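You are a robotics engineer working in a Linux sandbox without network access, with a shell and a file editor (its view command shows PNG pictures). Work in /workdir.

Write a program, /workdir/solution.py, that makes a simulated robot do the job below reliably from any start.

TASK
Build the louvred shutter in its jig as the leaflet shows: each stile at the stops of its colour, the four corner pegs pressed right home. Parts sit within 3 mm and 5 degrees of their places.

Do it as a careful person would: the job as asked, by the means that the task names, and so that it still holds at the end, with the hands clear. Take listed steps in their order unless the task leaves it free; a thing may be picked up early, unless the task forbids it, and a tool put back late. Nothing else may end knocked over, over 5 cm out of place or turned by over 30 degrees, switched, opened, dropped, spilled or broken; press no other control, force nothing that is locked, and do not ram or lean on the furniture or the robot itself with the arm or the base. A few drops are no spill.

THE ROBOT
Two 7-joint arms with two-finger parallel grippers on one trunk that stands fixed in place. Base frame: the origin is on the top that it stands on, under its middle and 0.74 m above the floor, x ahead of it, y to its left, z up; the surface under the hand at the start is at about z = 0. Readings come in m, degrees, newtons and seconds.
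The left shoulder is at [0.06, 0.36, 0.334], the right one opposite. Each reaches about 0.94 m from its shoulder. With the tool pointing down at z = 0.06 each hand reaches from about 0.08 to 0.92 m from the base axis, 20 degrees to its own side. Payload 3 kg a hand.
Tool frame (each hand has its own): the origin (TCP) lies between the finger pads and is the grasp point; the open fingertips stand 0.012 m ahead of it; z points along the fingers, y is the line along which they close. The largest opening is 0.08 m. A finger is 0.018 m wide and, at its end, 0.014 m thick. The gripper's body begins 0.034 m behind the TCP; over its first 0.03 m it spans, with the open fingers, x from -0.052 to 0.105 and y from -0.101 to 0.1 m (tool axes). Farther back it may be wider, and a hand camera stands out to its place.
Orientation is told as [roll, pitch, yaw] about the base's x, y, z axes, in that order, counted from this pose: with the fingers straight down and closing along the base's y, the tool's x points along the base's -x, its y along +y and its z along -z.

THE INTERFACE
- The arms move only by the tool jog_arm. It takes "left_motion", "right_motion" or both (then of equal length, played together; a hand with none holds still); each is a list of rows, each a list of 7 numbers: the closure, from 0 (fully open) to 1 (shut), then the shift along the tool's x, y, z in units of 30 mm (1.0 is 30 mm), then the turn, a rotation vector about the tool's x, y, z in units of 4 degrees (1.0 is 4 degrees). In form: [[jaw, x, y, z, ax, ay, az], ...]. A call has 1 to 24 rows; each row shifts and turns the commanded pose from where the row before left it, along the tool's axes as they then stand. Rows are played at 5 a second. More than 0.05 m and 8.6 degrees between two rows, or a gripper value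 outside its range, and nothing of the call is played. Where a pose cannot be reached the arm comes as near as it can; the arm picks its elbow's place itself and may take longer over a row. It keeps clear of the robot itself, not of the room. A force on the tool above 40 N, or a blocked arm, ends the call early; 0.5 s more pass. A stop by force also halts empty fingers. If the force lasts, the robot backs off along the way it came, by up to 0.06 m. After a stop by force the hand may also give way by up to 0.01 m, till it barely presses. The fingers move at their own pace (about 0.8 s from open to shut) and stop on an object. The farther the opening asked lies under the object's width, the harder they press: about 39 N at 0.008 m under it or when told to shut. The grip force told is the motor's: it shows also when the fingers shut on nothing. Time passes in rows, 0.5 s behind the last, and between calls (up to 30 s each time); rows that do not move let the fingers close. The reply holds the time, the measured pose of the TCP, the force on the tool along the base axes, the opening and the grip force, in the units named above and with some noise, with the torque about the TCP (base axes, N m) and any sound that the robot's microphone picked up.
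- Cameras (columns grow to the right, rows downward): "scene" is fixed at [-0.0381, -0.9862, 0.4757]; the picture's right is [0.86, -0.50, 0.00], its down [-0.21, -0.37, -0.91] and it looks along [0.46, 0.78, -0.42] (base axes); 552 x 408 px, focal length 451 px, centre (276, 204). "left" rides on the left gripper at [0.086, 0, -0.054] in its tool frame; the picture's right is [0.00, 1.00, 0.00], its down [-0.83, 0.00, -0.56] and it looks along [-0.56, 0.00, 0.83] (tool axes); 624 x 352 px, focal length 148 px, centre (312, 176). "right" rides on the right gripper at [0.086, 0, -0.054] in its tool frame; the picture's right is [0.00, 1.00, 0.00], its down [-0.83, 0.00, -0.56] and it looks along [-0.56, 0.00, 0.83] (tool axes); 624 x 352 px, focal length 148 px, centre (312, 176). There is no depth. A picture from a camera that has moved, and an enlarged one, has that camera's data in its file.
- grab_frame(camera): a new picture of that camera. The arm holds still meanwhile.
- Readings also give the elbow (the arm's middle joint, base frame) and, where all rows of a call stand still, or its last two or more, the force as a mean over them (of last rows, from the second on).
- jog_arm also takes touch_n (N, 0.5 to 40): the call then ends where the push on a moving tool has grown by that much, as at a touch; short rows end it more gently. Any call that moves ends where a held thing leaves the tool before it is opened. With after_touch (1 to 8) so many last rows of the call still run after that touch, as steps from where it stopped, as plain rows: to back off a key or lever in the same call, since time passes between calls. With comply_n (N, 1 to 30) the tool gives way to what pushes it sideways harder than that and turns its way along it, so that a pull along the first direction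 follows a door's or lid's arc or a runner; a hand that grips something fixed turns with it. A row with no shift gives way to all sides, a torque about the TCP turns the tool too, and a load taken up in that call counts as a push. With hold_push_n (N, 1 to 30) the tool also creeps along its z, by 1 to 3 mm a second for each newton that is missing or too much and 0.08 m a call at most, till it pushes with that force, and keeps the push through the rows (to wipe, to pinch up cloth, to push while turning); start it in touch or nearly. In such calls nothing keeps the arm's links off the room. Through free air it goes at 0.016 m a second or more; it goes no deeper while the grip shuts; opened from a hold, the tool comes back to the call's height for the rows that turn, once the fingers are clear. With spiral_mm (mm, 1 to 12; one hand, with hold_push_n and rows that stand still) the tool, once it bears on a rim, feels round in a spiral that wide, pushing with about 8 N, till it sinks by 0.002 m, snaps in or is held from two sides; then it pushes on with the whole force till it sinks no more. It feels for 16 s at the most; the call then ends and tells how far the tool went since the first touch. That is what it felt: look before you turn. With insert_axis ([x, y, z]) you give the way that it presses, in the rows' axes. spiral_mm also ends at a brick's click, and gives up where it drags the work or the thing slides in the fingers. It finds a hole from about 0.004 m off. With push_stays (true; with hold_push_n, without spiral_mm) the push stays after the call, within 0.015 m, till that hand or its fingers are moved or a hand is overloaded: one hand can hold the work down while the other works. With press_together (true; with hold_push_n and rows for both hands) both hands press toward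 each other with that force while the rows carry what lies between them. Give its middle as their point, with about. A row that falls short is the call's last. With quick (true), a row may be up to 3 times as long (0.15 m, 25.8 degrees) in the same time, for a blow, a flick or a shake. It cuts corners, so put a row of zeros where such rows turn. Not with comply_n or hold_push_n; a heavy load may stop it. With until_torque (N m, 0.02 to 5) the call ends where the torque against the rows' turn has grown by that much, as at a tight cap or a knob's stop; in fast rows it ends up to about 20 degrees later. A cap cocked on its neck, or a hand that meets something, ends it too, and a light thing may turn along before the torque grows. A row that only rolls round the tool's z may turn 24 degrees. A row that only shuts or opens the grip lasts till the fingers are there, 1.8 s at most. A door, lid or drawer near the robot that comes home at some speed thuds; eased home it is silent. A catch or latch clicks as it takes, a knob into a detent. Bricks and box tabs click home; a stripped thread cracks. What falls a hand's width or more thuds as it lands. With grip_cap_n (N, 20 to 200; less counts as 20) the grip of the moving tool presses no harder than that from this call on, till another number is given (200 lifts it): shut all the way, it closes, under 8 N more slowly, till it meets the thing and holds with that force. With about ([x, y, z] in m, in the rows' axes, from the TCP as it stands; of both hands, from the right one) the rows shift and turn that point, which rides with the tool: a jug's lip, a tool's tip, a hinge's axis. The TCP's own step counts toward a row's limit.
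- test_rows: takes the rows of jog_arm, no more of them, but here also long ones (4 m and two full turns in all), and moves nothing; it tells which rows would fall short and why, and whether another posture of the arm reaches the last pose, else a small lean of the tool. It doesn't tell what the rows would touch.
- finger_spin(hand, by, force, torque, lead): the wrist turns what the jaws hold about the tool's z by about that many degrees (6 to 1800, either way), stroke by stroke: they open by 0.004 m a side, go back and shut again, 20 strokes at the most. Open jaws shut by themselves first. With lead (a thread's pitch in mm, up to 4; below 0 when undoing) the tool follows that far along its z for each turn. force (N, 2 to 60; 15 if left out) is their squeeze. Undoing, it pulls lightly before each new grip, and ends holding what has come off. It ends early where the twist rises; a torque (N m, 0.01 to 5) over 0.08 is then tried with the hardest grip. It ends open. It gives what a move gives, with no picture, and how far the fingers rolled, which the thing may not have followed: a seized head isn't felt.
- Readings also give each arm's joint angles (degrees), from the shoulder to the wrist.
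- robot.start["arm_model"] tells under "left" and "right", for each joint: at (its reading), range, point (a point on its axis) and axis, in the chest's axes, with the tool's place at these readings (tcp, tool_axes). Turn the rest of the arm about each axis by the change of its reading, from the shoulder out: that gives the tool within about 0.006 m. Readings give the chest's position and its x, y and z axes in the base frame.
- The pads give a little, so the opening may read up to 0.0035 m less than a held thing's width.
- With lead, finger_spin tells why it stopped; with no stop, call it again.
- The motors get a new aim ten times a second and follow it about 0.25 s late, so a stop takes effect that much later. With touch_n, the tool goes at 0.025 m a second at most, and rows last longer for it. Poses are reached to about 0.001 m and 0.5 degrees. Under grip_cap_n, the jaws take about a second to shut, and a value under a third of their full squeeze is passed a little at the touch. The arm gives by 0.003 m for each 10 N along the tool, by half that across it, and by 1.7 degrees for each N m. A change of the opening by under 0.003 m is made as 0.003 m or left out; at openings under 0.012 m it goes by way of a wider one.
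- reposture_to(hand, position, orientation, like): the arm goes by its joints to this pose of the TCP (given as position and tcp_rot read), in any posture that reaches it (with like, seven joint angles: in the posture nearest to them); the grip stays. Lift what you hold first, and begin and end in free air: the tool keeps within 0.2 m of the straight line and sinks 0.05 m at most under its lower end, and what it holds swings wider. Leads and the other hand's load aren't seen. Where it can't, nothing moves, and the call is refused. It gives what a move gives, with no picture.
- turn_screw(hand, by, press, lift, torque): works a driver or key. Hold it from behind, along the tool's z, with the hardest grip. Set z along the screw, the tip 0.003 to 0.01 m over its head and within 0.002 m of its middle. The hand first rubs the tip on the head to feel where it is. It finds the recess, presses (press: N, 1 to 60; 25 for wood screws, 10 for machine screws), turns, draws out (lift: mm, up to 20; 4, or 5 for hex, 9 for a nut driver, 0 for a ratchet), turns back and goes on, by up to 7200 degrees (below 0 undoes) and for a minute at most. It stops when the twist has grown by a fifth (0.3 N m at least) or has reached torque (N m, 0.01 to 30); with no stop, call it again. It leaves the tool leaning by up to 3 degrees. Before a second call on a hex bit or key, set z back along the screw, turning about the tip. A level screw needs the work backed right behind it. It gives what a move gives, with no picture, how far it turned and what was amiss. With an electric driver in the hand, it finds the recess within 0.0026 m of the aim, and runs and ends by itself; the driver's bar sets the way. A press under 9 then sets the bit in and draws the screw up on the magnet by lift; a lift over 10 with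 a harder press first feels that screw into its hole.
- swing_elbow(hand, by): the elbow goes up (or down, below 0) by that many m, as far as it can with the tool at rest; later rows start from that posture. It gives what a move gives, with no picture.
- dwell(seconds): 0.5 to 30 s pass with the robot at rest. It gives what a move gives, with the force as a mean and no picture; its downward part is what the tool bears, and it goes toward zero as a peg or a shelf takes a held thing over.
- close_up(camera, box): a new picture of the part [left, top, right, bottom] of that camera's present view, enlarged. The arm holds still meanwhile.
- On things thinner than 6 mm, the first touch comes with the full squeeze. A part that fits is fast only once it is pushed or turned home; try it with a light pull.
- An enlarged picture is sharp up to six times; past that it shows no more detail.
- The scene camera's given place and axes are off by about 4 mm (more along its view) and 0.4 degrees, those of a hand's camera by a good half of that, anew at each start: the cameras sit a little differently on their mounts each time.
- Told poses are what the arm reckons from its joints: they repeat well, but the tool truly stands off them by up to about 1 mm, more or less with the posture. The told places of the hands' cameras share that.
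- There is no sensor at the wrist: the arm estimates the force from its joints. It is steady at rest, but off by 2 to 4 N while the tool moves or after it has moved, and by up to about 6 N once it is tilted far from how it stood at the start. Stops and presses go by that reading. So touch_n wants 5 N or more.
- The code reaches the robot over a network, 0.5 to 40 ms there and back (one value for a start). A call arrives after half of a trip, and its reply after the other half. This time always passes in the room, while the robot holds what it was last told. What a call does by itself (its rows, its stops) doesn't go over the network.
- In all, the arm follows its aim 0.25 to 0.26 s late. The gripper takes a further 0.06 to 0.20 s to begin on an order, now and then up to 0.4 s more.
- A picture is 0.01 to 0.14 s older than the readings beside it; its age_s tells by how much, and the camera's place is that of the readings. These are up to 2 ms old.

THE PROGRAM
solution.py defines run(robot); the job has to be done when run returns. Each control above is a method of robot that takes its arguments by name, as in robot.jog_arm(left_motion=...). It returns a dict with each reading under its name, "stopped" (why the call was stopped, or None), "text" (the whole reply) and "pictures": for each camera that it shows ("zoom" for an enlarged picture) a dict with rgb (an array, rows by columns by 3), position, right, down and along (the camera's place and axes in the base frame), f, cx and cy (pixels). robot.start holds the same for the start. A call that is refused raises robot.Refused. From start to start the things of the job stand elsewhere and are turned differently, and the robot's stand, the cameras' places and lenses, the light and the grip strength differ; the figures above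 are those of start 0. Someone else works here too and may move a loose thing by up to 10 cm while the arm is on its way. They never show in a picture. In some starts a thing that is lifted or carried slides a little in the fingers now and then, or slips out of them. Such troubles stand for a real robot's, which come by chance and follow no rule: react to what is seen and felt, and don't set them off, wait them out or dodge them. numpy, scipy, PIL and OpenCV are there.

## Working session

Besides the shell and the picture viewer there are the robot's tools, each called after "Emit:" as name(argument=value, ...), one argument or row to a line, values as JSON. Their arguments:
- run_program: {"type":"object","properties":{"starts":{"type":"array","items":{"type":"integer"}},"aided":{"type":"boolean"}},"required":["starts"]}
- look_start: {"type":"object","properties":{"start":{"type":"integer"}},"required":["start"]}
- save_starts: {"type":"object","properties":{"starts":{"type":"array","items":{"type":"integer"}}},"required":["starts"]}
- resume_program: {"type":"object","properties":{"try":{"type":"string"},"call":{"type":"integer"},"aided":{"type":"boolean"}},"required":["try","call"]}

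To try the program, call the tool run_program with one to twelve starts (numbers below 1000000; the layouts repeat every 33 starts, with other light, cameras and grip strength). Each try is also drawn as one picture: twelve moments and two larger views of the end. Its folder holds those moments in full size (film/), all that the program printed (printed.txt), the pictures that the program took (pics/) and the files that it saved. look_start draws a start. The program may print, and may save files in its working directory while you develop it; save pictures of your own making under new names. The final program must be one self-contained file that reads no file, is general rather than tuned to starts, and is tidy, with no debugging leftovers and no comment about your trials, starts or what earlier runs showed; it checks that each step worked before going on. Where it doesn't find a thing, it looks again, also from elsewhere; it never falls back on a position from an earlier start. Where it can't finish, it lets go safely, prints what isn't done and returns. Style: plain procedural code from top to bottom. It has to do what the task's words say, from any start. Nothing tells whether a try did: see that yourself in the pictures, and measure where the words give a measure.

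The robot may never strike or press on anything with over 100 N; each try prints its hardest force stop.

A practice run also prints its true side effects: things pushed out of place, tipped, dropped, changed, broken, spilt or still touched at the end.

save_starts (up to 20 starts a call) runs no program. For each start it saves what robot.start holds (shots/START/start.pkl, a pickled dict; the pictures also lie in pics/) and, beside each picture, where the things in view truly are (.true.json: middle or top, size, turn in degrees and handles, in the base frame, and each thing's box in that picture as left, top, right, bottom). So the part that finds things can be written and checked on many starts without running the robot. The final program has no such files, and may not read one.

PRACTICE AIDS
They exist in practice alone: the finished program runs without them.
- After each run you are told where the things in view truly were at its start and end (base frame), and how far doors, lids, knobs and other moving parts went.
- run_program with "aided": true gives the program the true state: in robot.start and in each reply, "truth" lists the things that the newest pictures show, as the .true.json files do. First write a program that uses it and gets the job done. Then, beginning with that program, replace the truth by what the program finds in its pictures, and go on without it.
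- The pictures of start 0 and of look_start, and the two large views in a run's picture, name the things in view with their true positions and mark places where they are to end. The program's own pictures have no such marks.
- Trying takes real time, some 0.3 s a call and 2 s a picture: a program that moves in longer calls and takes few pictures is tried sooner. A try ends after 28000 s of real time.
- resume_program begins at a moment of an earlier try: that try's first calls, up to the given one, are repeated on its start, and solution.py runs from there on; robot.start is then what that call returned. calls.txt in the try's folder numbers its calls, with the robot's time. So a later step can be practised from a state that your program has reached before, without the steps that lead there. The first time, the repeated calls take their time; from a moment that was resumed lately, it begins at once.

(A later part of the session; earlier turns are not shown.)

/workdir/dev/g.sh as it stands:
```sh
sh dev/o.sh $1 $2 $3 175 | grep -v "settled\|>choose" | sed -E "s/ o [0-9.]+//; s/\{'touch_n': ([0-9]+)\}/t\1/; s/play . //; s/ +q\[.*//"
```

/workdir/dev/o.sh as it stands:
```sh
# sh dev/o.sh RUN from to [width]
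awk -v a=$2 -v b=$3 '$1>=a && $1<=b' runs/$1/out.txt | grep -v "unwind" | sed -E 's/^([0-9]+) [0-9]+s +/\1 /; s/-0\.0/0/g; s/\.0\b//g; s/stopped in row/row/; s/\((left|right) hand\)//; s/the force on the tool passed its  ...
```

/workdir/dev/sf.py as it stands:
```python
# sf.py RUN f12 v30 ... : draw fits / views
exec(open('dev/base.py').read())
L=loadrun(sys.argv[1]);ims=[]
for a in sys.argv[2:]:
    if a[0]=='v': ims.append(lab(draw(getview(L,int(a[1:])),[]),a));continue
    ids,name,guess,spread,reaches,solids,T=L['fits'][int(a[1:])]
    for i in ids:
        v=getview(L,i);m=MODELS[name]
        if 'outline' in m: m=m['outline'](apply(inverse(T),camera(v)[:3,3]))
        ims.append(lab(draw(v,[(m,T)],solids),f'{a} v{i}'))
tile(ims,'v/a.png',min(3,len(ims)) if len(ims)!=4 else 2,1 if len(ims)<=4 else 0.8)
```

Emit:
run_program(
  starts=[33,34,35,36,37,38,39,40,41,42,43,44],
)

```text
start 33: the program ran to its end; ended at 953 s after 589 calls; force stops 0; side effects: none; picture: runs/029_start33/film.png
truly, at the start (base frame, m): front shutter stile middle [0.34, 0.339, 0.018], turned 2.0 degrees; cover strip middle [0.372, 0.414, 0.005], turned -3.0 degrees; shutter rail middle [0.575, -0.397, 0.023], turned 51.0 degrees; back shutter stile middle [0.318, 0.262, 0.018], turned 0.0 degrees; cover strip middle [0.403, 0.502, 0.005], turned 5.0 degrees; shutter rail middle [0.251, -0.56, 0.023], turned 94.0 degrees; louvre slat middle [0.29, -0.213, 0.023], turned -90.0 degrees; louvre slat middle [0.29, -0.247, 0.023], turned -90.0 degrees; louvre slat middle [0.29, -0.281, 0.023], turned -90.0 degrees; louvre slat middle [0.29, -0.315, 0.023], turned -90.0 degrees; louvre slat middle [0.29, -0.349, 0.023], turned -90.0 degrees; louvre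 slat middle [0.29, -0.383, 0.023], turned -90.0 degrees; louvre slat middle [0.29, -0.417, 0.023], turned -90.0 degrees; corner peg middle [0.351, -0.485, 0.034], turned -90.0 degrees; corner peg middle [0.393, -0.485, 0.034], turned -90.0 degrees; shutter leaflet middle [0.631, 0.022, 0.133], turned -90.0 degrees
truly, at the end (base frame, m): front shutter stile middle [0.238, 0.03, 0.03], turned -90.0 degrees; cover strip middle [0.432, 0.03, 0.052], turned -90.0 degrees; shutter rail middle [0.335, 0.18, 0.035], turned -90.0 degrees; back shutter stile middle [0.432, 0.03, 0.03], turned -90.0 degrees; cover strip middle [0.239, 0.03, 0.052], turned -90.0 degrees; shutter rail middle [0.335, -0.12, 0.035], turned 90.0 degrees; louvre slat middle [0.335, 0.132, 0.032], turned -90.0 degrees; louvre slat middle [0.336, 0.1, 0.032], turned -90.0 degrees; louvre slat middle [0.336, 0.068, 0.032], turned -90.0 degrees; louvre slat middle [0.335, 0.036, 0.032], turned -90.0 degrees; louvre slat middle [0.335, 0.004, 0.032], turned -90.0 degrees; louvre slat middle [0.335, -0.028, 0.032], turned -90.0 degrees; louvre slat middle [0.335, -0.06, 0.032], turned -90.0 degrees; corner peg middle [0.239, -0.12, 0.045], turned -2.0 degrees; corner peg middle [0.432, 0.18, 0.045], turned 0.0 degrees; corner peg middle [0.432, -0.121, 0.045], turned -30.0 degrees
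The shutter is built.

start 34: the program ran to its end; ended at 914 s after 573 calls; force stops 0; side effects: none; picture: runs/029_start34/film.png
truly, at the start (base frame, m): front shutter stile middle [0.351, 0.343, 0.018], turned -3.0 degrees; cover strip middle [0.38, 0.405, 0.005], turned 0.0 degrees; shutter rail middle [0.432, -0.294, 0.023], turned 0.0 degrees; back shutter stile middle [0.456, 0.266, 0.018], turned -3.0 degrees; cover strip middle [0.451, 0.532, 0.005], turned -17.0 degrees; shutter rail middle [0.6, -0.383, 0.023], turned -103.0 degrees; louvre slat middle [0.29, -0.213, 0.023], turned -90.0 degrees; louvre slat middle [0.29, -0.247, 0.023], turned -90.0 degrees; louvre slat middle [0.29, -0.281, 0.023], turned -90.0 degrees; louvre slat middle [0.29, -0.315, 0.023], turned -90.0 degrees; louvre slat middle [0.29, -0.349, 0.023], turned -90.0 degrees; louvre slat middle [0.29, -0.383, 0.023], turned -90.0 degrees; louvre slat middle [0.29, -0.417, 0.023], turned -90.0 degrees; corner peg middle [0.267, -0.485, 0.034], turned -90.0 degrees; corner peg middle [0.309, -0.485, 0.034], turned -90.0 degrees; corner peg middle [0.351, -0.485, 0.034], turned -90.0 degrees
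truly, at the end (base frame, m): front shutter stile middle [0.238, 0.03, 0.03], turned -90.0 degrees; cover strip middle [0.432, 0.03, 0.052], turned -90.0 degrees; shutter rail middle [0.335, 0.18, 0.035], turned 90.0 degrees; back shutter stile middle [0.432, 0.03, 0.03], turned -90.0 degrees; cover strip middle [0.238, 0.03, 0.052], turned -90.0 degrees; shutter rail middle [0.335, -0.12, 0.035], turned -90.0 degrees; louvre slat middle [0.335, 0.132, 0.032], turned -90.0 degrees; louvre slat middle [0.336, 0.1, 0.032], turned -90.0 degrees; louvre slat middle [0.335, 0.068, 0.032], turned -90.0 degrees; louvre slat middle [0.336, 0.036, 0.032], turned -90.0 degrees; louvre slat middle [0.336, 0.004, 0.032], turned -90.0 degrees; louvre slat middle [0.335, -0.028, 0.032], turned -90.0 degrees; louvre slat middle [0.335, -0.06, 0.032], turned -90.0 degrees; corner peg middle [0.238, -0.12, 0.045], turned 0.0 degrees; corner peg middle [0.237, 0.18, 0.045], turned 0.0 degrees; corner peg middle [0.432, 0.18, 0.045], turned -34.0 degrees
The shutter is built.

start 35: the program ran to its end; ended at 1444 s after 837 calls; force stops 1, the hardest at 40 N; side effects: none; picture: runs/029_start35/film.png
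truly, at the start (base frame, m): front shutter stile middle [0.387, 0.352, 0.018], turned -3.0 degrees; cover strip middle [0.368, 0.427, 0.005], turned 1.0 degrees; shutter rail middle [0.449, -0.308, 0.023], turned -7.0 degrees; back shutter stile middle [0.333, 0.281, 0.018], turned 3.0 degrees; cover strip middle [0.482, 0.565, 0.005], turned -171.0 degrees; shutter rail middle [0.571, -0.347, 0.023], turned -18.0 degrees; louvre slat middle [0.29, -0.213, 0.023], turned -90.0 degrees; louvre slat middle [0.29, -0.247, 0.023], turned -90.0 degrees; louvre slat middle [0.29, -0.281, 0.023], turned -90.0 degrees; louvre slat middle [0.29, -0.315, 0.023], turned -90.0 degrees; louvre slat middle [0.29, -0.349, 0.023], turned -90.0 degrees; louvre slat middle [0.29, -0.383, 0.023], turned -90.0 degrees; louvre slat middle [0.29, -0.417, 0.023], turned -90.0 degrees; corner peg middle [0.267, -0.485, 0.034], turned -90.0 degrees; corner peg middle [0.309, -0.485, 0.034], turned -90.0 degrees; corner peg middle [0.351, -0.485, 0.034], turned -90.0 degrees
truly, at the end (base frame, m): front shutter stile middle [0.238, 0.03, 0.03], turned -90.0 degrees; cover strip middle [0.432, 0.03, 0.052], turned -90.0 degrees; shutter rail middle [0.335, 0.18, 0.035], turned 90.0 degrees; back shutter stile middle [0.432, 0.03, 0.03], turned -90.0 degrees; cover strip middle [0.238, 0.03, 0.052], turned 90.0 degrees; shutter rail middle [0.335, -0.12, 0.035], turned -90.0 degrees; louvre slat middle [0.334, 0.132, 0.032], turned -90.0 degrees; louvre slat middle [0.335, 0.1, 0.032], turned -90.0 degrees; louvre slat middle [0.334, 0.068, 0.032], turned -90.0 degrees; louvre slat middle [0.335, 0.036, 0.032], turned -90.0 degrees; louvre slat middle [0.334, 0.004, 0.032], turned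 -90.0 degrees; louvre slat middle [0.334, -0.028, 0.032], turned -90.0 degrees; louvre slat middle [0.335, -0.06, 0.032], turned -90.0 degrees; corner peg middle [0.238, -0.119, 0.045], turned 0.0 degrees; corner peg middle [0.432, 0.18, 0.045], turned -1.0 degrees; corner peg middle [0.432, -0.12, 0.045], turned -30.0 degrees
The shutter is built.

start 36: the program ran to its end; ended at 911 s after 564 calls; force stops 0; side effects: none; picture: runs/029_start36/film.png
truly, at the start (base frame, m): front shutter stile middle [0.386, 0.335, 0.018], turned 1.0 degrees; cover strip middle [0.303, 0.393, 0.005], turned 0.0 degrees; shutter rail middle [0.422, -0.335, 0.023], turned 175.0 degrees; back shutter stile middle [0.314, 0.25, 0.018], turned 0.0 degrees; cover strip middle [0.498, 0.49, 0.005], turned 177.0 degrees; shutter rail middle [0.567, -0.333, 0.023], turned 40.0 degrees; louvre slat middle [0.29, -0.213, 0.023], turned -90.0 degrees; louvre slat middle [0.29, -0.247, 0.023], turned -90.0 degrees; louvre slat middle [0.29, -0.281, 0.023], turned -90.0 degrees; louvre slat middle [0.29, -0.315, 0.023], turned -90.0 degrees; louvre slat middle [0.29, -0.349, 0.023], turned -90.0 degrees; louvre slat middle [0.29, -0.383, 0.023], turned -90.0 degrees; louvre slat middle [0.29, -0.417, 0.023], turned -90.0 degrees; corner peg middle [0.267, -0.485, 0.034], turned -90.0 degrees; corner peg middle [0.309, -0.485, 0.034], turned -90.0 degrees; corner peg middle [0.351, -0.485, 0.034], turned -90.0 degrees
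truly, at the end (base frame, m): front shutter stile middle [0.238, 0.03, 0.03], turned -90.0 degrees; cover strip middle [0.432, 0.03, 0.052], turned -90.0 degrees; shutter rail middle [0.335, 0.18, 0.035], turned -90.0 degrees; back shutter stile middle [0.432, 0.03, 0.03], turned -90.0 degrees; cover strip middle [0.238, 0.03, 0.052], turned 90.0 degrees; shutter rail middle [0.335, -0.12, 0.035], turned 90.0 degrees; louvre slat middle [0.335, 0.132, 0.032], turned -90.0 degrees; louvre slat middle [0.335, 0.1, 0.032], turned -90.0 degrees; louvre slat middle [0.336, 0.068, 0.032], turned -90.0 degrees; louvre slat middle [0.335, 0.036, 0.032], turned -90.0 degrees; louvre slat middle [0.335, 0.004, 0.032], turned -90.0 degrees; louvre slat middle [0.336, -0.028, 0.032], turned -90.0 degrees; louvre slat middle [0.335, -0.06, 0.032], turned -90.0 degrees; corner peg middle [0.238, -0.12, 0.045], turned 0.0 degrees; corner peg middle [0.432, 0.18, 0.045], turned 0.0 degrees; corner peg middle [0.432, -0.12, 0.044], turned -29.0 degrees
The shutter is built.

start 37: the program ran to its end; ended at 646 s after 338 calls; force stops 0; side effects: none; picture: runs/029_start37/film.png
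truly, at the start (base frame, m): front shutter stile middle [0.314, 0.344, 0.018], turned 2.0 degrees; cover strip middle [0.339, 0.406, 0.005], turned 1.0 degrees; shutter rail middle [0.448, -0.335, 0.023], turned -2.0 degrees; back shutter stile middle [0.276, 0.262, 0.018], turned -2.0 degrees; cover strip middle [0.414, 0.49, 0.005], turned -173.0 degrees; shutter rail middle [0.351, -0.571, 0.023], turned 112.0 degrees; louvre slat middle [0.29, -0.213, 0.023], turned -90.0 degrees; louvre slat middle [0.29, -0.247, 0.023], turned -90.0 degrees; louvre slat middle [0.29, -0.281, 0.023], turned -90.0 degrees; louvre slat middle [0.29, -0.315, 0.023], turned -90.0 degrees; louvre slat middle [0.29, -0.349, 0.023], turned -90.0 degrees; louvre slat middle [0.29, -0.383, 0.023], turned -90.0 degrees; louvre slat middle [0.29, -0.417, 0.023], turned -90.0 degrees; corner peg middle [0.267, -0.485, 0.034], turned -90.0 degrees; corner peg middle [0.309, -0.485, 0.034], turned -90.0 degrees; corner peg middle [0.351, -0.485, 0.034], turned -90.0 degrees
truly, at the end (base frame, m): front shutter stile middle [0.298, 0.127, 0.063], turned -40.0 degrees; cover strip middle [0.339, 0.406, 0.005], turned 1.0 degrees; shutter rail middle [0.448, -0.335, 0.023], turned -2.0 degrees; back shutter stile middle [0.432, 0.03, 0.03], turned -90.0 degrees; cover strip middle [0.414, 0.49, 0.005], turned -173.0 degrees; shutter rail middle [0.351, -0.571, 0.023], turned 112.0 degrees; louvre slat middle [0.29, -0.213, 0.023], turned -90.0 degrees; louvre slat middle [0.29, -0.247, 0.023], turned -90.0 degrees; louvre slat middle [0.29, -0.281, 0.023], turned -90.0 degrees; louvre slat middle [0.29, -0.315, 0.023], turned -90.0 degrees; louvre slat middle [0.29, -0.349, 0.023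], turned -90.0 degrees; louvre slat middle [0.29, -0.383, 0.023], turned -90.0 degrees; louvre slat middle [0.29, -0.417, 0.023], turned -90.0 degrees; corner peg middle [0.267, -0.485, 0.034], turned -90.0 degrees; corner peg middle [0.309, -0.485, 0.034], turned -90.0 degrees; corner peg middle [0.351, -0.485, 0.034], turned -90.0 degrees
Not done: a red stile couldn't be brought into its seat. Still to go in: red stile, rail, rail, slat, slat, slat, slat, slat, slat, slat, cover strip, cover strip, peg, peg, peg, peg

start 38: the program ran to its end; ended at 888 s after 568 calls; force stops 0; side effects: none; picture: runs/029_start38/film.png
truly, at the start (base frame, m): front shutter stile middle [0.37, 0.345, 0.018], turned 0.0 degrees; cover strip middle [0.474, 0.467, 0.005], turned -1.0 degrees; shutter rail middle [0.432, -0.28, 0.023], turned 7.0 degrees; back shutter stile middle [0.346, 0.252, 0.018], turned 3.0 degrees; cover strip middle [0.207, 0.56, 0.005], turned 170.0 degrees; shutter rail middle [0.551, -0.287, 0.023], turned -3.0 degrees; louvre slat middle [0.29, -0.213, 0.023], turned -90.0 degrees; louvre slat middle [0.29, -0.247, 0.023], turned -90.0 degrees; louvre slat middle [0.29, -0.281, 0.023], turned -90.0 degrees; louvre slat middle [0.29, -0.315, 0.023], turned -90.0 degrees; louvre slat middle [0.29, -0.349, 0.023], turned -90.0 degrees; louvre slat middle [0.29, -0.383, 0.023], turned -90.0 degrees; louvre slat middle [0.29, -0.417, 0.023], turned -90.0 degrees; corner peg middle [0.267, -0.485, 0.034], turned -90.0 degrees; corner peg middle [0.309, -0.485, 0.034], turned -90.0 degrees; corner peg middle [0.351, -0.485, 0.034], turned -90.0 degrees
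truly, at the end (base frame, m): front shutter stile middle [0.238, 0.03, 0.03], turned -90.0 degrees; cover strip middle [0.432, 0.03, 0.052], turned -90.0 degrees; shutter rail middle [0.335, 0.18, 0.035], turned 90.0 degrees; back shutter stile middle [0.432, 0.03, 0.03], turned -90.0 degrees; cover strip middle [0.238, 0.03, 0.052], turned 90.0 degrees; shutter rail middle [0.335, -0.12, 0.035], turned -90.0 degrees; louvre slat middle [0.335, 0.132, 0.032], turned -90.0 degrees; louvre slat middle [0.336, 0.1, 0.032], turned -90.0 degrees; louvre slat middle [0.335, 0.068, 0.032], turned -90.0 degrees; louvre slat middle [0.336, 0.036, 0.032], turned -90.0 degrees; louvre slat middle [0.335, 0.004, 0.032], turned -90.0 degrees; louvre slat middle [0.335, -0.028, 0.032], turned -90.0 degrees; louvre slat middle [0.335, -0.06, 0.032], turned -90.0 degrees; corner peg middle [0.238, -0.119, 0.045], turned 0.0 degrees; corner peg middle [0.432, 0.18, 0.045], turned 0.0 degrees; corner peg middle [0.432, -0.12, 0.045], turned -30.0 degrees
The shutter is built.

start 39: the program ran to its end; ended at 920 s after 569 calls; force stops 0; side effects: none; picture: runs/029_start39/film.png
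truly, at the start (base frame, m): front shutter stile middle [0.438, 0.335, 0.018], turned -3.0 degrees; cover strip middle [0.49, 0.434, 0.005], turned 3.0 degrees; shutter rail middle [0.524, -0.453, 0.023], turned -11.0 degrees; back shutter stile middle [0.331, 0.253, 0.018], turned 4.0 degrees; cover strip middle [0.241, 0.545, 0.005], turned 170.0 degrees; shutter rail middle [0.532, -0.241, 0.023], turned -107.0 degrees; louvre slat middle [0.29, -0.213, 0.023], turned -90.0 degrees; louvre slat middle [0.29, -0.247, 0.023], turned -90.0 degrees; louvre slat middle [0.29, -0.281, 0.023], turned -90.0 degrees; louvre slat middle [0.29, -0.315, 0.023], turned -90.0 degrees; louvre slat middle [0.29, -0.349, 0.023], turned -90.0 degrees; louvre slat middle [0.29, -0.383, 0.023], turned -90.0 degrees; louvre slat middle [0.29, -0.417, 0.023], turned -90.0 degrees; corner peg middle [0.267, -0.485, 0.034], turned -90.0 degrees; corner peg middle [0.309, -0.485, 0.034], turned -90.0 degrees; corner peg middle [0.351, -0.485, 0.034], turned -90.0 degrees
truly, at the end (base frame, m): front shutter stile middle [0.238, 0.03, 0.03], turned -90.0 degrees; cover strip middle [0.432, 0.03, 0.052], turned -90.0 degrees; shutter rail middle [0.335, -0.12, 0.035], turned -90.0 degrees; back shutter stile middle [0.432, 0.03, 0.03], turned -90.0 degrees; cover strip middle [0.238, 0.03, 0.052], turned 90.0 degrees; shutter rail middle [0.335, 0.18, 0.035], turned 90.0 degrees; louvre slat middle [0.335, 0.132, 0.032], turned -90.0 degrees; louvre slat middle [0.335, 0.1, 0.032], turned -90.0 degrees; louvre slat middle [0.336, 0.068, 0.032], turned -90.0 degrees; louvre slat middle [0.335, 0.036, 0.032], turned -90.0 degrees; louvre slat middle [0.334, 0.004, 0.032], turned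 -90.0 degrees; louvre slat middle [0.336, -0.028, 0.032], turned -90.0 degrees; louvre slat middle [0.334, -0.06, 0.032], turned -90.0 degrees; corner peg middle [0.238, -0.119, 0.045], turned 0.0 degrees; corner peg middle [0.432, 0.18, 0.045], turned -1.0 degrees; corner peg middle [0.432, -0.12, 0.045], turned -31.0 degrees
The shutter is built.

start 40: the program ran to its end; ended at 1194 s after 713 calls; force stops 1, the hardest at 41 N; side effects: none; picture: runs/029_start40/film.png
truly, at the start (base frame, m): front shutter stile middle [0.437, 0.349, 0.018], turned 0.0 degrees; cover strip middle [0.351, 0.412, 0.005], turned 0.0 degrees; shutter rail middle [0.454, -0.34, 0.023], turned 3.0 degrees; back shutter stile middle [0.334, 0.264, 0.018], turned 2.0 degrees; cover strip middle [0.284, 0.5, 0.005], turned 1.0 degrees; shutter rail middle [0.595, -0.334, 0.023], turned -29.0 degrees; louvre slat middle [0.29, -0.213, 0.023], turned -90.0 degrees; louvre slat middle [0.29, -0.247, 0.023], turned -90.0 degrees; louvre slat middle [0.29, -0.281, 0.023], turned -90.0 degrees; louvre slat middle [0.29, -0.315, 0.023], turned -90.0 degrees; louvre slat middle [0.29, -0.349, 0.023], turned -90.0 degrees; louvre slat middle [0.29, -0.383, 0.023], turned -90.0 degrees; louvre slat middle [0.29, -0.417, 0.023], turned -90.0 degrees; corner peg middle [0.267, -0.485, 0.034], turned -90.0 degrees; corner peg middle [0.309, -0.485, 0.034], turned -90.0 degrees; corner peg middle [0.351, -0.485, 0.034], turned -90.0 degrees
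truly, at the end (base frame, m): front shutter stile middle [0.238, 0.03, 0.03], turned -90.0 degrees; cover strip middle [0.432, 0.03, 0.052], turned -90.0 degrees; shutter rail middle [0.335, 0.18, 0.035], turned 90.0 degrees; back shutter stile middle [0.432, 0.03, 0.03], turned -90.0 degrees; cover strip middle [0.239, 0.03, 0.052], turned -90.0 degrees; shutter rail middle [0.335, -0.12, 0.035], turned -90.0 degrees; louvre slat middle [0.335, 0.132, 0.032], turned -90.0 degrees; louvre slat middle [0.335, 0.1, 0.032], turned -90.0 degrees; louvre slat middle [0.336, 0.068, 0.032], turned -90.0 degrees; louvre slat middle [0.335, 0.036, 0.032], turned 90.0 degrees; louvre slat middle [0.335, 0.004, 0.032], turned -90.0 degrees; louvre slat middle [0.335, -0.028, 0.032], turned -90.0 degrees; louvre slat middle [0.336, -0.06, 0.032], turned -90.0 degrees; corner peg middle [0.239, -0.12, 0.045], turned 2.0 degrees; corner peg middle [0.433, 0.18, 0.045], turned -1.0 degrees; corner peg middle [0.432, -0.12, 0.045], turned -30.0 degrees
The shutter is built.

start 41: the program ran to its end; ended at 903 s after 581 calls; force stops 2, the hardest at 51 N; side effects: none; picture: runs/029_start41/film.png
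truly, at the start (base frame, m): front shutter stile middle [0.316, 0.348, 0.018], turned -1.0 degrees; cover strip middle [0.415, 0.411, 0.005], turned 0.0 degrees; shutter rail middle [0.453, -0.309, 0.023], turned -5.0 degrees; back shutter stile middle [0.324, 0.259, 0.018], turned 4.0 degrees; cover strip middle [0.387, 0.495, 0.005], turned 172.0 degrees; shutter rail middle [0.569, -0.295, 0.023], turned -157.0 degrees; louvre slat middle [0.29, -0.213, 0.023], turned -90.0 degrees; louvre slat middle [0.29, -0.247, 0.023], turned -90.0 degrees; louvre slat middle [0.29, -0.281, 0.023], turned -90.0 degrees; louvre slat middle [0.29, -0.315, 0.023], turned -90.0 degrees; louvre slat middle [0.29, -0.349, 0.023], turned -90.0 degrees; louvre slat middle [0.29, -0.383, 0.023], turned -90.0 degrees; louvre slat middle [0.29, -0.417, 0.023], turned -90.0 degrees; corner peg middle [0.267, -0.485, 0.034], turned -90.0 degrees; corner peg middle [0.309, -0.485, 0.034], turned -90.0 degrees; corner peg middle [0.351, -0.485, 0.034], turned -90.0 degrees
truly, at the end (base frame, m): front shutter stile middle [0.238, 0.03, 0.03], turned -90.0 degrees; cover strip middle [0.432, 0.03, 0.052], turned -90.0 degrees; shutter rail middle [0.335, 0.18, 0.035], turned 90.0 degrees; back shutter stile middle [0.432, 0.03, 0.03], turned -90.0 degrees; cover strip middle [0.238, 0.03, 0.052], turned 90.0 degrees; shutter rail middle [0.335, -0.12, 0.035], turned 90.0 degrees; louvre slat middle [0.335, 0.132, 0.032], turned -90.0 degrees; louvre slat middle [0.335, 0.1, 0.032], turned -90.0 degrees; louvre slat middle [0.336, 0.068, 0.032], turned -90.0 degrees; louvre slat middle [0.336, 0.036, 0.032], turned -90.0 degrees; louvre slat middle [0.335, 0.004, 0.032], turned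 -90.0 degrees; louvre slat middle [0.335, -0.028, 0.032], turned -90.0 degrees; louvre slat middle [0.335, -0.06, 0.032], turned -90.0 degrees; corner peg middle [0.238, -0.119, 0.045], turned 0.0 degrees; corner peg middle [0.432, 0.18, 0.045], turned 0.0 degrees; corner peg middle [0.433, -0.12, 0.045], turned -29.0 degrees
The shutter is built.

start 42: the program ran to its end; ended at 900 s after 565 calls; force stops 0; side effects: none; picture: runs/029_start42/film.png
truly, at the start (base frame, m): front shutter stile middle [0.395, 0.354, 0.018], turned -2.0 degrees; cover strip middle [0.37, 0.415, 0.005], turned 0.0 degrees; shutter rail middle [0.42, -0.301, 0.023], turned -4.0 degrees; back shutter stile middle [0.332, 0.275, 0.018], turned -4.0 degrees; cover strip middle [0.346, 0.508, 0.005], turned 9.0 degrees; shutter rail middle [0.612, -0.286, 0.023], turned -24.0 degrees; louvre slat middle [0.29, -0.213, 0.023], turned -90.0 degrees; louvre slat middle [0.29, -0.247, 0.023], turned -90.0 degrees; louvre slat middle [0.29, -0.281, 0.023], turned -90.0 degrees; louvre slat middle [0.29, -0.315, 0.023], turned -90.0 degrees; louvre slat middle [0.29, -0.349, 0.023], turned -90.0 degrees; louvre slat middle [0.29, -0.383, 0.023], turned -90.0 degrees; louvre slat middle [0.29, -0.417, 0.023], turned -90.0 degrees; corner peg middle [0.267, -0.485, 0.034], turned -90.0 degrees; corner peg middle [0.309, -0.485, 0.034], turned -90.0 degrees; corner peg middle [0.351, -0.485, 0.034], turned -90.0 degrees
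truly, at the end (base frame, m): front shutter stile middle [0.238, 0.03, 0.03], turned -90.0 degrees; cover strip middle [0.432, 0.03, 0.052], turned -90.0 degrees; shutter rail middle [0.335, 0.18, 0.035], turned 90.0 degrees; back shutter stile middle [0.432, 0.03, 0.03], turned -90.0 degrees; cover strip middle [0.238, 0.03, 0.052], turned -90.0 degrees; shutter rail middle [0.335, -0.12, 0.035], turned -90.0 degrees; louvre slat middle [0.334, 0.132, 0.032], turned -90.0 degrees; louvre slat middle [0.336, 0.1, 0.032], turned -90.0 degrees; louvre slat middle [0.334, 0.068, 0.032], turned -90.0 degrees; louvre slat middle [0.334, 0.036, 0.032], turned -90.0 degrees; louvre slat middle [0.335, 0.004, 0.032], turned -90.0 degrees; louvre slat middle [0.335, -0.028, 0.032], turned -90.0 degrees; louvre slat middle [0.335, -0.06, 0.032], turned -90.0 degrees; corner peg middle [0.238, -0.12, 0.045], turned 1.0 degrees; corner peg middle [0.432, 0.18, 0.045], turned -1.0 degrees; corner peg middle [0.432, -0.12, 0.045], turned -26.0 degrees
The shutter is built.

start 43: the program ran to its end; ended at 1541 s after 905 calls; force stops 1, the hardest at 40 N; side effects: none; picture: runs/029_start43/film.png
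truly, at the start (base frame, m): front shutter stile middle [0.342, 0.354, 0.018], turned 1.0 degrees; cover strip middle [0.397, 0.413, 0.005], turned -1.0 degrees; shutter rail middle [0.487, -0.282, 0.023], turned 0.0 degrees; back shutter stile middle [0.47, 0.279, 0.018], turned 0.0 degrees; cover strip middle [0.278, 0.511, 0.005], turned 13.0 degrees; shutter rail middle [0.391, -0.581, 0.023], turned 105.0 degrees; louvre slat middle [0.29, -0.213, 0.023], turned -90.0 degrees; louvre slat middle [0.29, -0.247, 0.023], turned -90.0 degrees; louvre slat middle [0.29, -0.281, 0.023], turned -90.0 degrees; louvre slat middle [0.29, -0.315, 0.023], turned -90.0 degrees; louvre slat middle [0.29, -0.349, 0.023], turned -90.0 degrees; louvre slat middle [0.29, -0.383, 0.023], turned -90.0 degrees; louvre slat middle [0.29, -0.417, 0.023], turned -90.0 degrees; corner peg middle [0.267, -0.485, 0.034], turned -90.0 degrees; corner peg middle [0.309, -0.485, 0.034], turned -90.0 degrees; corner peg middle [0.351, -0.485, 0.034], turned -90.0 degrees
truly, at the end (base frame, m): front shutter stile middle [0.238, 0.03, 0.03], turned -90.0 degrees; cover strip middle [0.432, 0.03, 0.052], turned -90.0 degrees; shutter rail middle [0.335, 0.18, 0.035], turned 90.0 degrees; back shutter stile middle [0.432, 0.03, 0.03], turned -90.0 degrees; cover strip middle [0.239, 0.03, 0.052], turned -90.0 degrees; shutter rail middle [0.335, -0.12, 0.035], turned 90.0 degrees; louvre slat middle [0.334, 0.132, 0.032], turned 90.0 degrees; louvre slat middle [0.335, 0.1, 0.032], turned -90.0 degrees; louvre slat middle [0.335, 0.068, 0.032], turned -90.0 degrees; louvre slat middle [0.336, 0.036, 0.032], turned -90.0 degrees; louvre slat middle [0.335, 0.004, 0.032], turned -90.0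 degrees; louvre slat middle [0.334, -0.028, 0.032], turned -90.0 degrees; louvre slat middle [0.335, -0.06, 0.032], turned -90.0 degrees; corner peg middle [0.238, -0.12, 0.045], turned 0.0 degrees; corner peg middle [0.432, 0.18, 0.045], turned 0.0 degrees; corner peg middle [0.432, -0.12, 0.044], turned -32.0 degrees
The shutter is built.

start 44: the program ran to its end; ended at 897 s after 552 calls; force stops 0; side effects: none; picture: runs/029_start44/film.png
truly, at the start (base frame, m): front shutter stile middle [0.363, 0.376, 0.018], turned 0.0 degrees; cover strip middle [0.483, 0.436, 0.005], turned -2.0 degrees; shutter rail middle [0.435, -0.33, 0.023], turned 1.0 degrees; back shutter stile middle [0.402, 0.291, 0.018], turned 9.0 degrees; cover strip middle [0.402, 0.577, 0.005], turned 173.0 degrees; shutter rail middle [0.6, -0.309, 0.023], turned -68.0 degrees; louvre slat middle [0.29, -0.213, 0.023], turned -90.0 degrees; louvre slat middle [0.29, -0.247, 0.023], turned -90.0 degrees; louvre slat middle [0.29, -0.281, 0.023], turned -90.0 degrees; louvre slat middle [0.29, -0.315, 0.023], turned -90.0 degrees; louvre slat middle [0.29, -0.349, 0.023], turned -90.0 degrees; louvre slat middle [0.29, -0.383, 0.023], turned -90.0 degrees; louvre slat middle [0.29, -0.417, 0.023], turned -90.0 degrees; corner peg middle [0.309, -0.485, 0.034], turned -90.0 degrees; corner peg middle [0.351, -0.485, 0.034], turned -90.0 degrees; corner peg middle [0.393, -0.485, 0.034], turned -90.0 degrees
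truly, at the end (base frame, m): front shutter stile middle [0.238, 0.03, 0.03], turned -90.0 degrees; cover strip middle [0.432, 0.03, 0.052], turned -90.0 degrees; shutter rail middle [0.335, 0.18, 0.035], turned 90.0 degrees; back shutter stile middle [0.432, 0.03, 0.03], turned -90.0 degrees; cover strip middle [0.238, 0.03, 0.052], turned 90.0 degrees; shutter rail middle [0.335, -0.12, 0.035], turned -90.0 degrees; louvre slat middle [0.335, 0.132, 0.032], turned -90.0 degrees; louvre slat middle [0.334, 0.1, 0.032], turned -90.0 degrees; louvre slat middle [0.336, 0.068, 0.032], turned -90.0 degrees; louvre slat middle [0.335, 0.036, 0.032], turned -90.0 degrees; louvre slat middle [0.336, 0.004, 0.032], turned -90.0 degrees; louvre slat middle [0.335, -0.028, 0.032], turned -90.0 degrees; louvre slat middle [0.334, -0.06, 0.032], turned -90.0 degrees; corner peg middle [0.238, -0.12, 0.045], turned 0.0 degrees; corner peg middle [0.433, 0.18, 0.045], turned 0.0 degrees; corner peg middle [0.432, -0.12, 0.045], turned -30.0 degrees
The shutter is built.
```

```bash
cd /workdir && python3 dev/sum2.py 029 | cut -c1-600
```

```text
== runs/029_start33
  [1]@131 p c@162 OK
  [8]@324 pickX@327 f83(290 -349 10 0 0 -0|0.81) f84(290 -350 8 -0 -0 0|0.73) p OK
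  [11]@407 p c@424 OK
  [12]@435 p c@455 OK
== runs/029_start34
  [3]@191 p c@218 OK
  [15]@515 p c@533 OK
  [16]@545 p c@560 OK
== runs/029_start35
  [1]@122 p c@153 OK
  [2]@159 p c@183 OK
  [3]@195 p c@219 OK
  [10]@373 p c@392 c@398 c@416 c@422 sitsX@442 f120(344 -88 38 91 11 174|1.00) f121(345 -89 39 90 11 174|0.49) pickX@465 f123(344 -88 39 93 11 174|0.88) f124(345 -89 39 90 11 174|0.62) choose_gripX@481 c@498 f125(451 438 21 -83 -12 -178|0.41) f126(451 439 22 -90 -11 -177|0.18) pickX@555 f143(582 280 0 1 -0 0|0.84) f144(583 280 -0 0 0 0|0.71) pickX@577 f146(429 411 64 68 -29 -180|0.37) f147(431 412 64 75 -29 -179|0.12) p c@621 c@627 c@633 c@639 OK
  [11]@653 p c@675 OK
  [12]@686 p c@703 OK
  [14]@748 p 40N@778 OK
  [16]@807 p c@824 OK
== runs/029_start36
  [3]@191 p c@215 OK
  [12]@410 p c@430 OK
  [16]@534 p c@551 OK
== runs/029_start37
  [1]@146 p DROP@156 placeX@156 f59(309 141 62 -89 -8 140|0.37) f60(309 141 62 -89 -8 140|0.35) f61(|0.00) f61(|0.00) f61(392 62 71 -92 15 128|0.43) f62(391 62 68 -91 16 128|0.28) f63(|0.00) f63(|0.00) f63(|0.00) f63(|0.00) f63(|0.00) f63(|0.00) f63(|0.00) f63(301 144 78 -85 -7 140|0.29) f64(309 141 63 -91 -8 140|0.42) f65(309 141 62 -89 -8 140|0.35) FAILED
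== runs/029_start38
  [1]@137 p c@168 OK
  [12]@421 p c@440 OK
== runs/029_start39
  [1]@135 p c@165 OK
  [2]@171 p c@198 OK
== runs/029_start40
  [5]@248 p c@266 c@272 c@278 OK
  [7]@307 p c@326 c@332 c@338 c@344 sitsX@367 f83(349 -2 37 87 11 177|0.99) f84(349 -3 39 90 11 177|0.68) p p placeX@423 c@430 f94(574 -419 1 -0 -0 0|0.85) f95(574 -419 -0 0 0 0|0.56) p c@463 OK
  [13]@589 p 40N@621 OK
== runs/029_start41
  [11]@400 p c@421 OK
  [12]@432 pickX@435 p OK
  [13]@461 p c@480 40N@493 OK
  [15]@526 p 40N@551 OK
== runs/029_start42
  [3]@199 p c@223 OK
  [4]@228 p c@249 OK
  [15]@510 p c@524 OK
  [16]@536 p c@553 OK
== runs/029_start43
  [2]@160 p c@184 c@188 c@194 c@200 c@206 c@212 c@218 c@224 c@235 c@239 c@245 c@251 c@267 OK
  [3]@279 p c@307 c@313 c@319 c@325 OK
  [4]@345 p c@362 OK
  [7]@418 p c@434 c@440 c@446 c@452 c@458 c@464 sitsX@484 f81(329 46 34 -45 -11 -178|0.94) f82(328 45 34 -44 -11 -177|0.57) pickX@509 f88(329 43 34 -45 -11 -177|0.94) f89(328 34 31 -20 -11 -176|0.60) p placeX@546 DROP@547 f97(326 40 34 -45 -10 -173|0.95) f98(326 40 34 -43 -10 -173|0.81) pickX@576 f100(326 39 34 -50 -10 -172|0.85) f101(326 39 36 -50 -10 -172|0.64) 40N@608 pickX@609 TF@612:the arm fell short  f107(324 31 32 -14 -11 -178|0.79) f108(324 31 33 -13 -10 -178|0.79) p OK
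  [12]@747 p c@767 c@773 OK
  [16]@874 p c@891 OK
== runs/029_start44
  [12]@397 p c@417 OK
```

View /workdir/runs/029_start37/film.png

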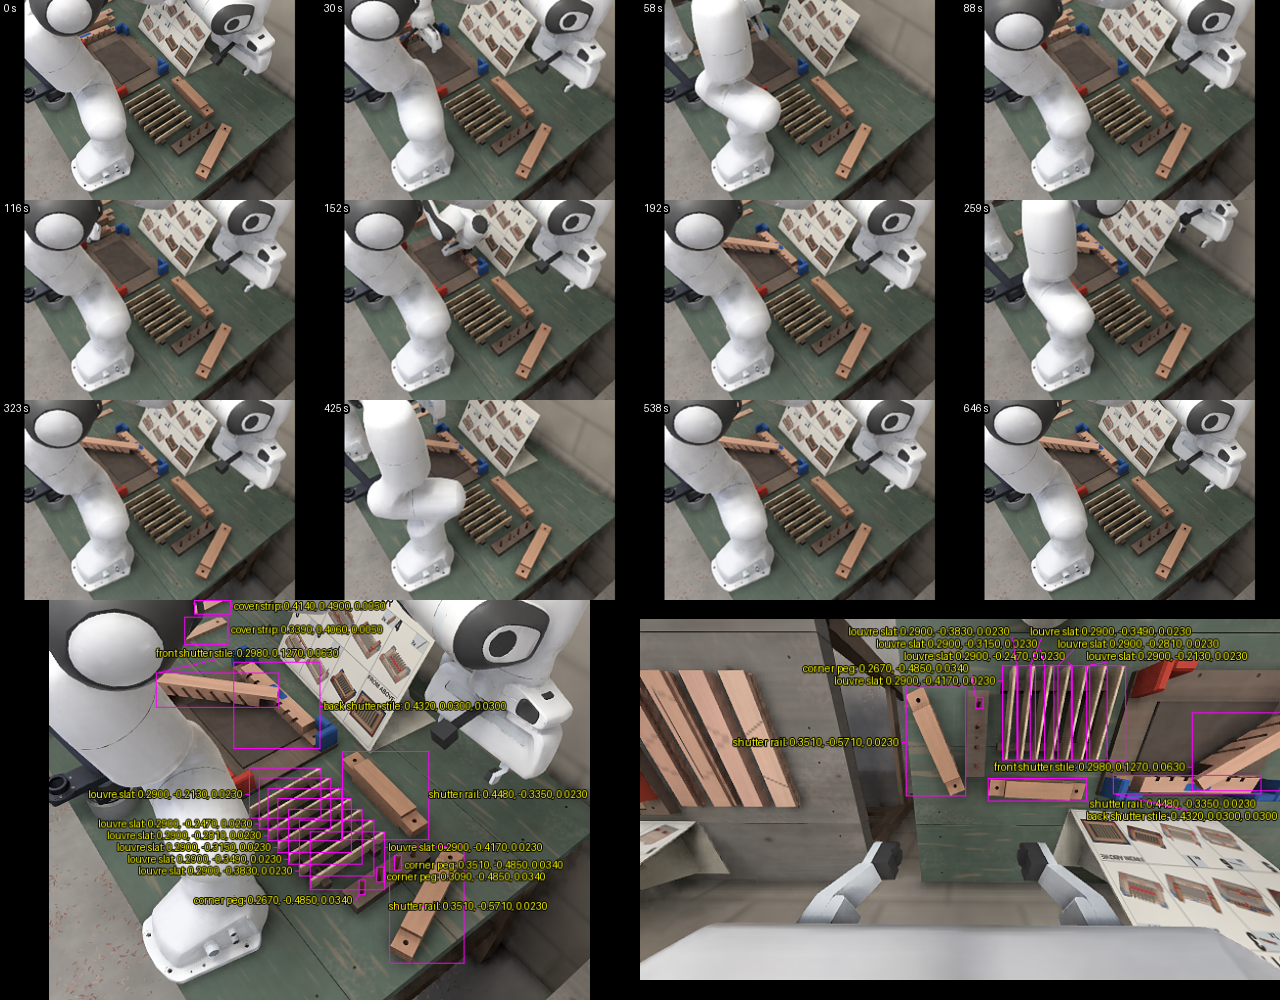

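```bash
cd /workdir && sh dev/g.sh 029_start37 146 175 | head -50; python3 dev/sf.py 029_start37 f59 f60
```

```text
146 fit#57 blue stile [145, 146] [432.2 30.8 11.4 -0.1 0 -90] d (-0.1 0.5 -0.2 0 0.2 0) sup 0.78
146 <sits True
146 <install True
146 >install  1
146 <choose_grip <left,[0 0 32.2 0 18 0],[0 0 0 0 0 0]>
146 >pick  left red stile[314.3 343.7 -0.3 0 0 1.8] [0 0 32.2 0 18 0]
147 15 [314.3 343.7 70 0 18 1.8] err (-0.3 -0.3 0.7 0.3 0.2 -0.2) F [-1.3, 0, 2.4]
149 fit#58 red stile [148, 149] [314.1 343.8 -0.4 0 0 1.8] d (-0.2 0.1 -0.1 0 0 0) sup 0.96
150 8 [314.1 343.8 52.8 0 18 1.8] err (0 -0.2 0.2 0.3 0.2 -0.2) F [-0.9, -0.5, 1.3] t12  
153 9 [314.1 343.8 31.8 0 18 1.8] err (0.1 -0.3 0.7 -0.1 -0.2 -0.1) F [-1.6, -1.9, 1.3] t12  
154 4 [314.1 343.8 31.8 0 18 1.8] err (0.2 -0.4 0.6 -0.1 -0.2 -0.1) F [-1.6, -2, 1.4]   
155 11 [314.1 343.8 82.2 0 18 1.8] err (0.3 -0.2 0.5 -0.1 -0.7 -0.1) F [-1.1, -0.7, -3.2]   
155 <pick True
155 >place  left red stile[314.5 343.6 49.9 0 -0.5 1.8] [-97 0 12 0 0 -90] [0 0 0 0 0 0]
156 30 [238 29.9 130.3 -0.1 17.9 -90.1] err (72.1 111 -17.3 -0.1 -0.2 54) F [-0.7, 0.2, 2.1]  row 16 : the held thing left the tool
156 TRAVELFAIL row 16 : the held thing left the tool; the commanded pose is now the measured one [238 29.9 130.3 -0.1 17.9 -90.1]
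156 <place False
157 4 [310.1 140.9 113 0.1 17.7 -36.1] err (0 0 -0.2 0.1 0.1 0) F [-0.7, 0.4, 1.9]   
158 9 [319.9 133.7 151.1 0.1 17.7 -36.1] err (0 -0.2 0.1 0.1 0.1 0) F [1, -0.7, 1.8]   
158 >search  red stile[310.1 141 80.2 0.2 -0.1 -36]
158 >spot_fallen  left red stile 0.3101 0.1410
159 16 [349.4 208.2 247.7 0 6 -120] err (-0.1 0 -0.2 -0.1 0.1 0) F [-0.4, -0.1, 0.6]
161 20 [232.2 141.5 247.7 0 6 0] err (-0.2 0 0.3 -0.2 -0.1 0.1) F [-0.4, 0.3, 1.5]
164 36 [348.6 73.4 247.7 0 6 120] err (-0.2 0.4 0.2 0 0.1 0) F [-1.4, -0.3, 1.9]
165 fit#59 BEST of 24 [160, 162, 165] <red stile[309.1 141.2 61.9 -88.6 -7.9 140.5],0.3731>
166 20 [325.8 176.1 247 0 6 -120] err (-0.3 0.3 0 -0.1 0 0.1) F [0.2, -0.7, 1.2]
168 20 [240.6 127.9 247 0 6 0] err (-0.2 -0.2 0.2 0.2 -0.2 0) F [0.3, -0.4, 0.7]
171 36 [325 78.2 247 0 6 120] err (-0.1 0 0.2 -0.1 -0.1 0.2) F [-0.9, -0.3, 2.4]
172 fit#60 BEST of 12 [167, 169, 172, 160] <red stile[309.2 141.2 62.1 -88.9 -7.9 140.5],0.3462>
172 <spot_fallen None
172 >survey  <<left,0.3101,0.1410>,<left,0.3901,0.0410>,<left,0.3200,0.4000>,<left,0.4600,0.4200>,<right,0.3000,-0.3800>,<right,0.5500,-0.3800>>
174 36 [387.9 141.4 307.6 0 34 0] err (-0.1 0.5 0.2 -0.1 -0.1 -0.1) F [-0.9, 0, 0.2]
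```

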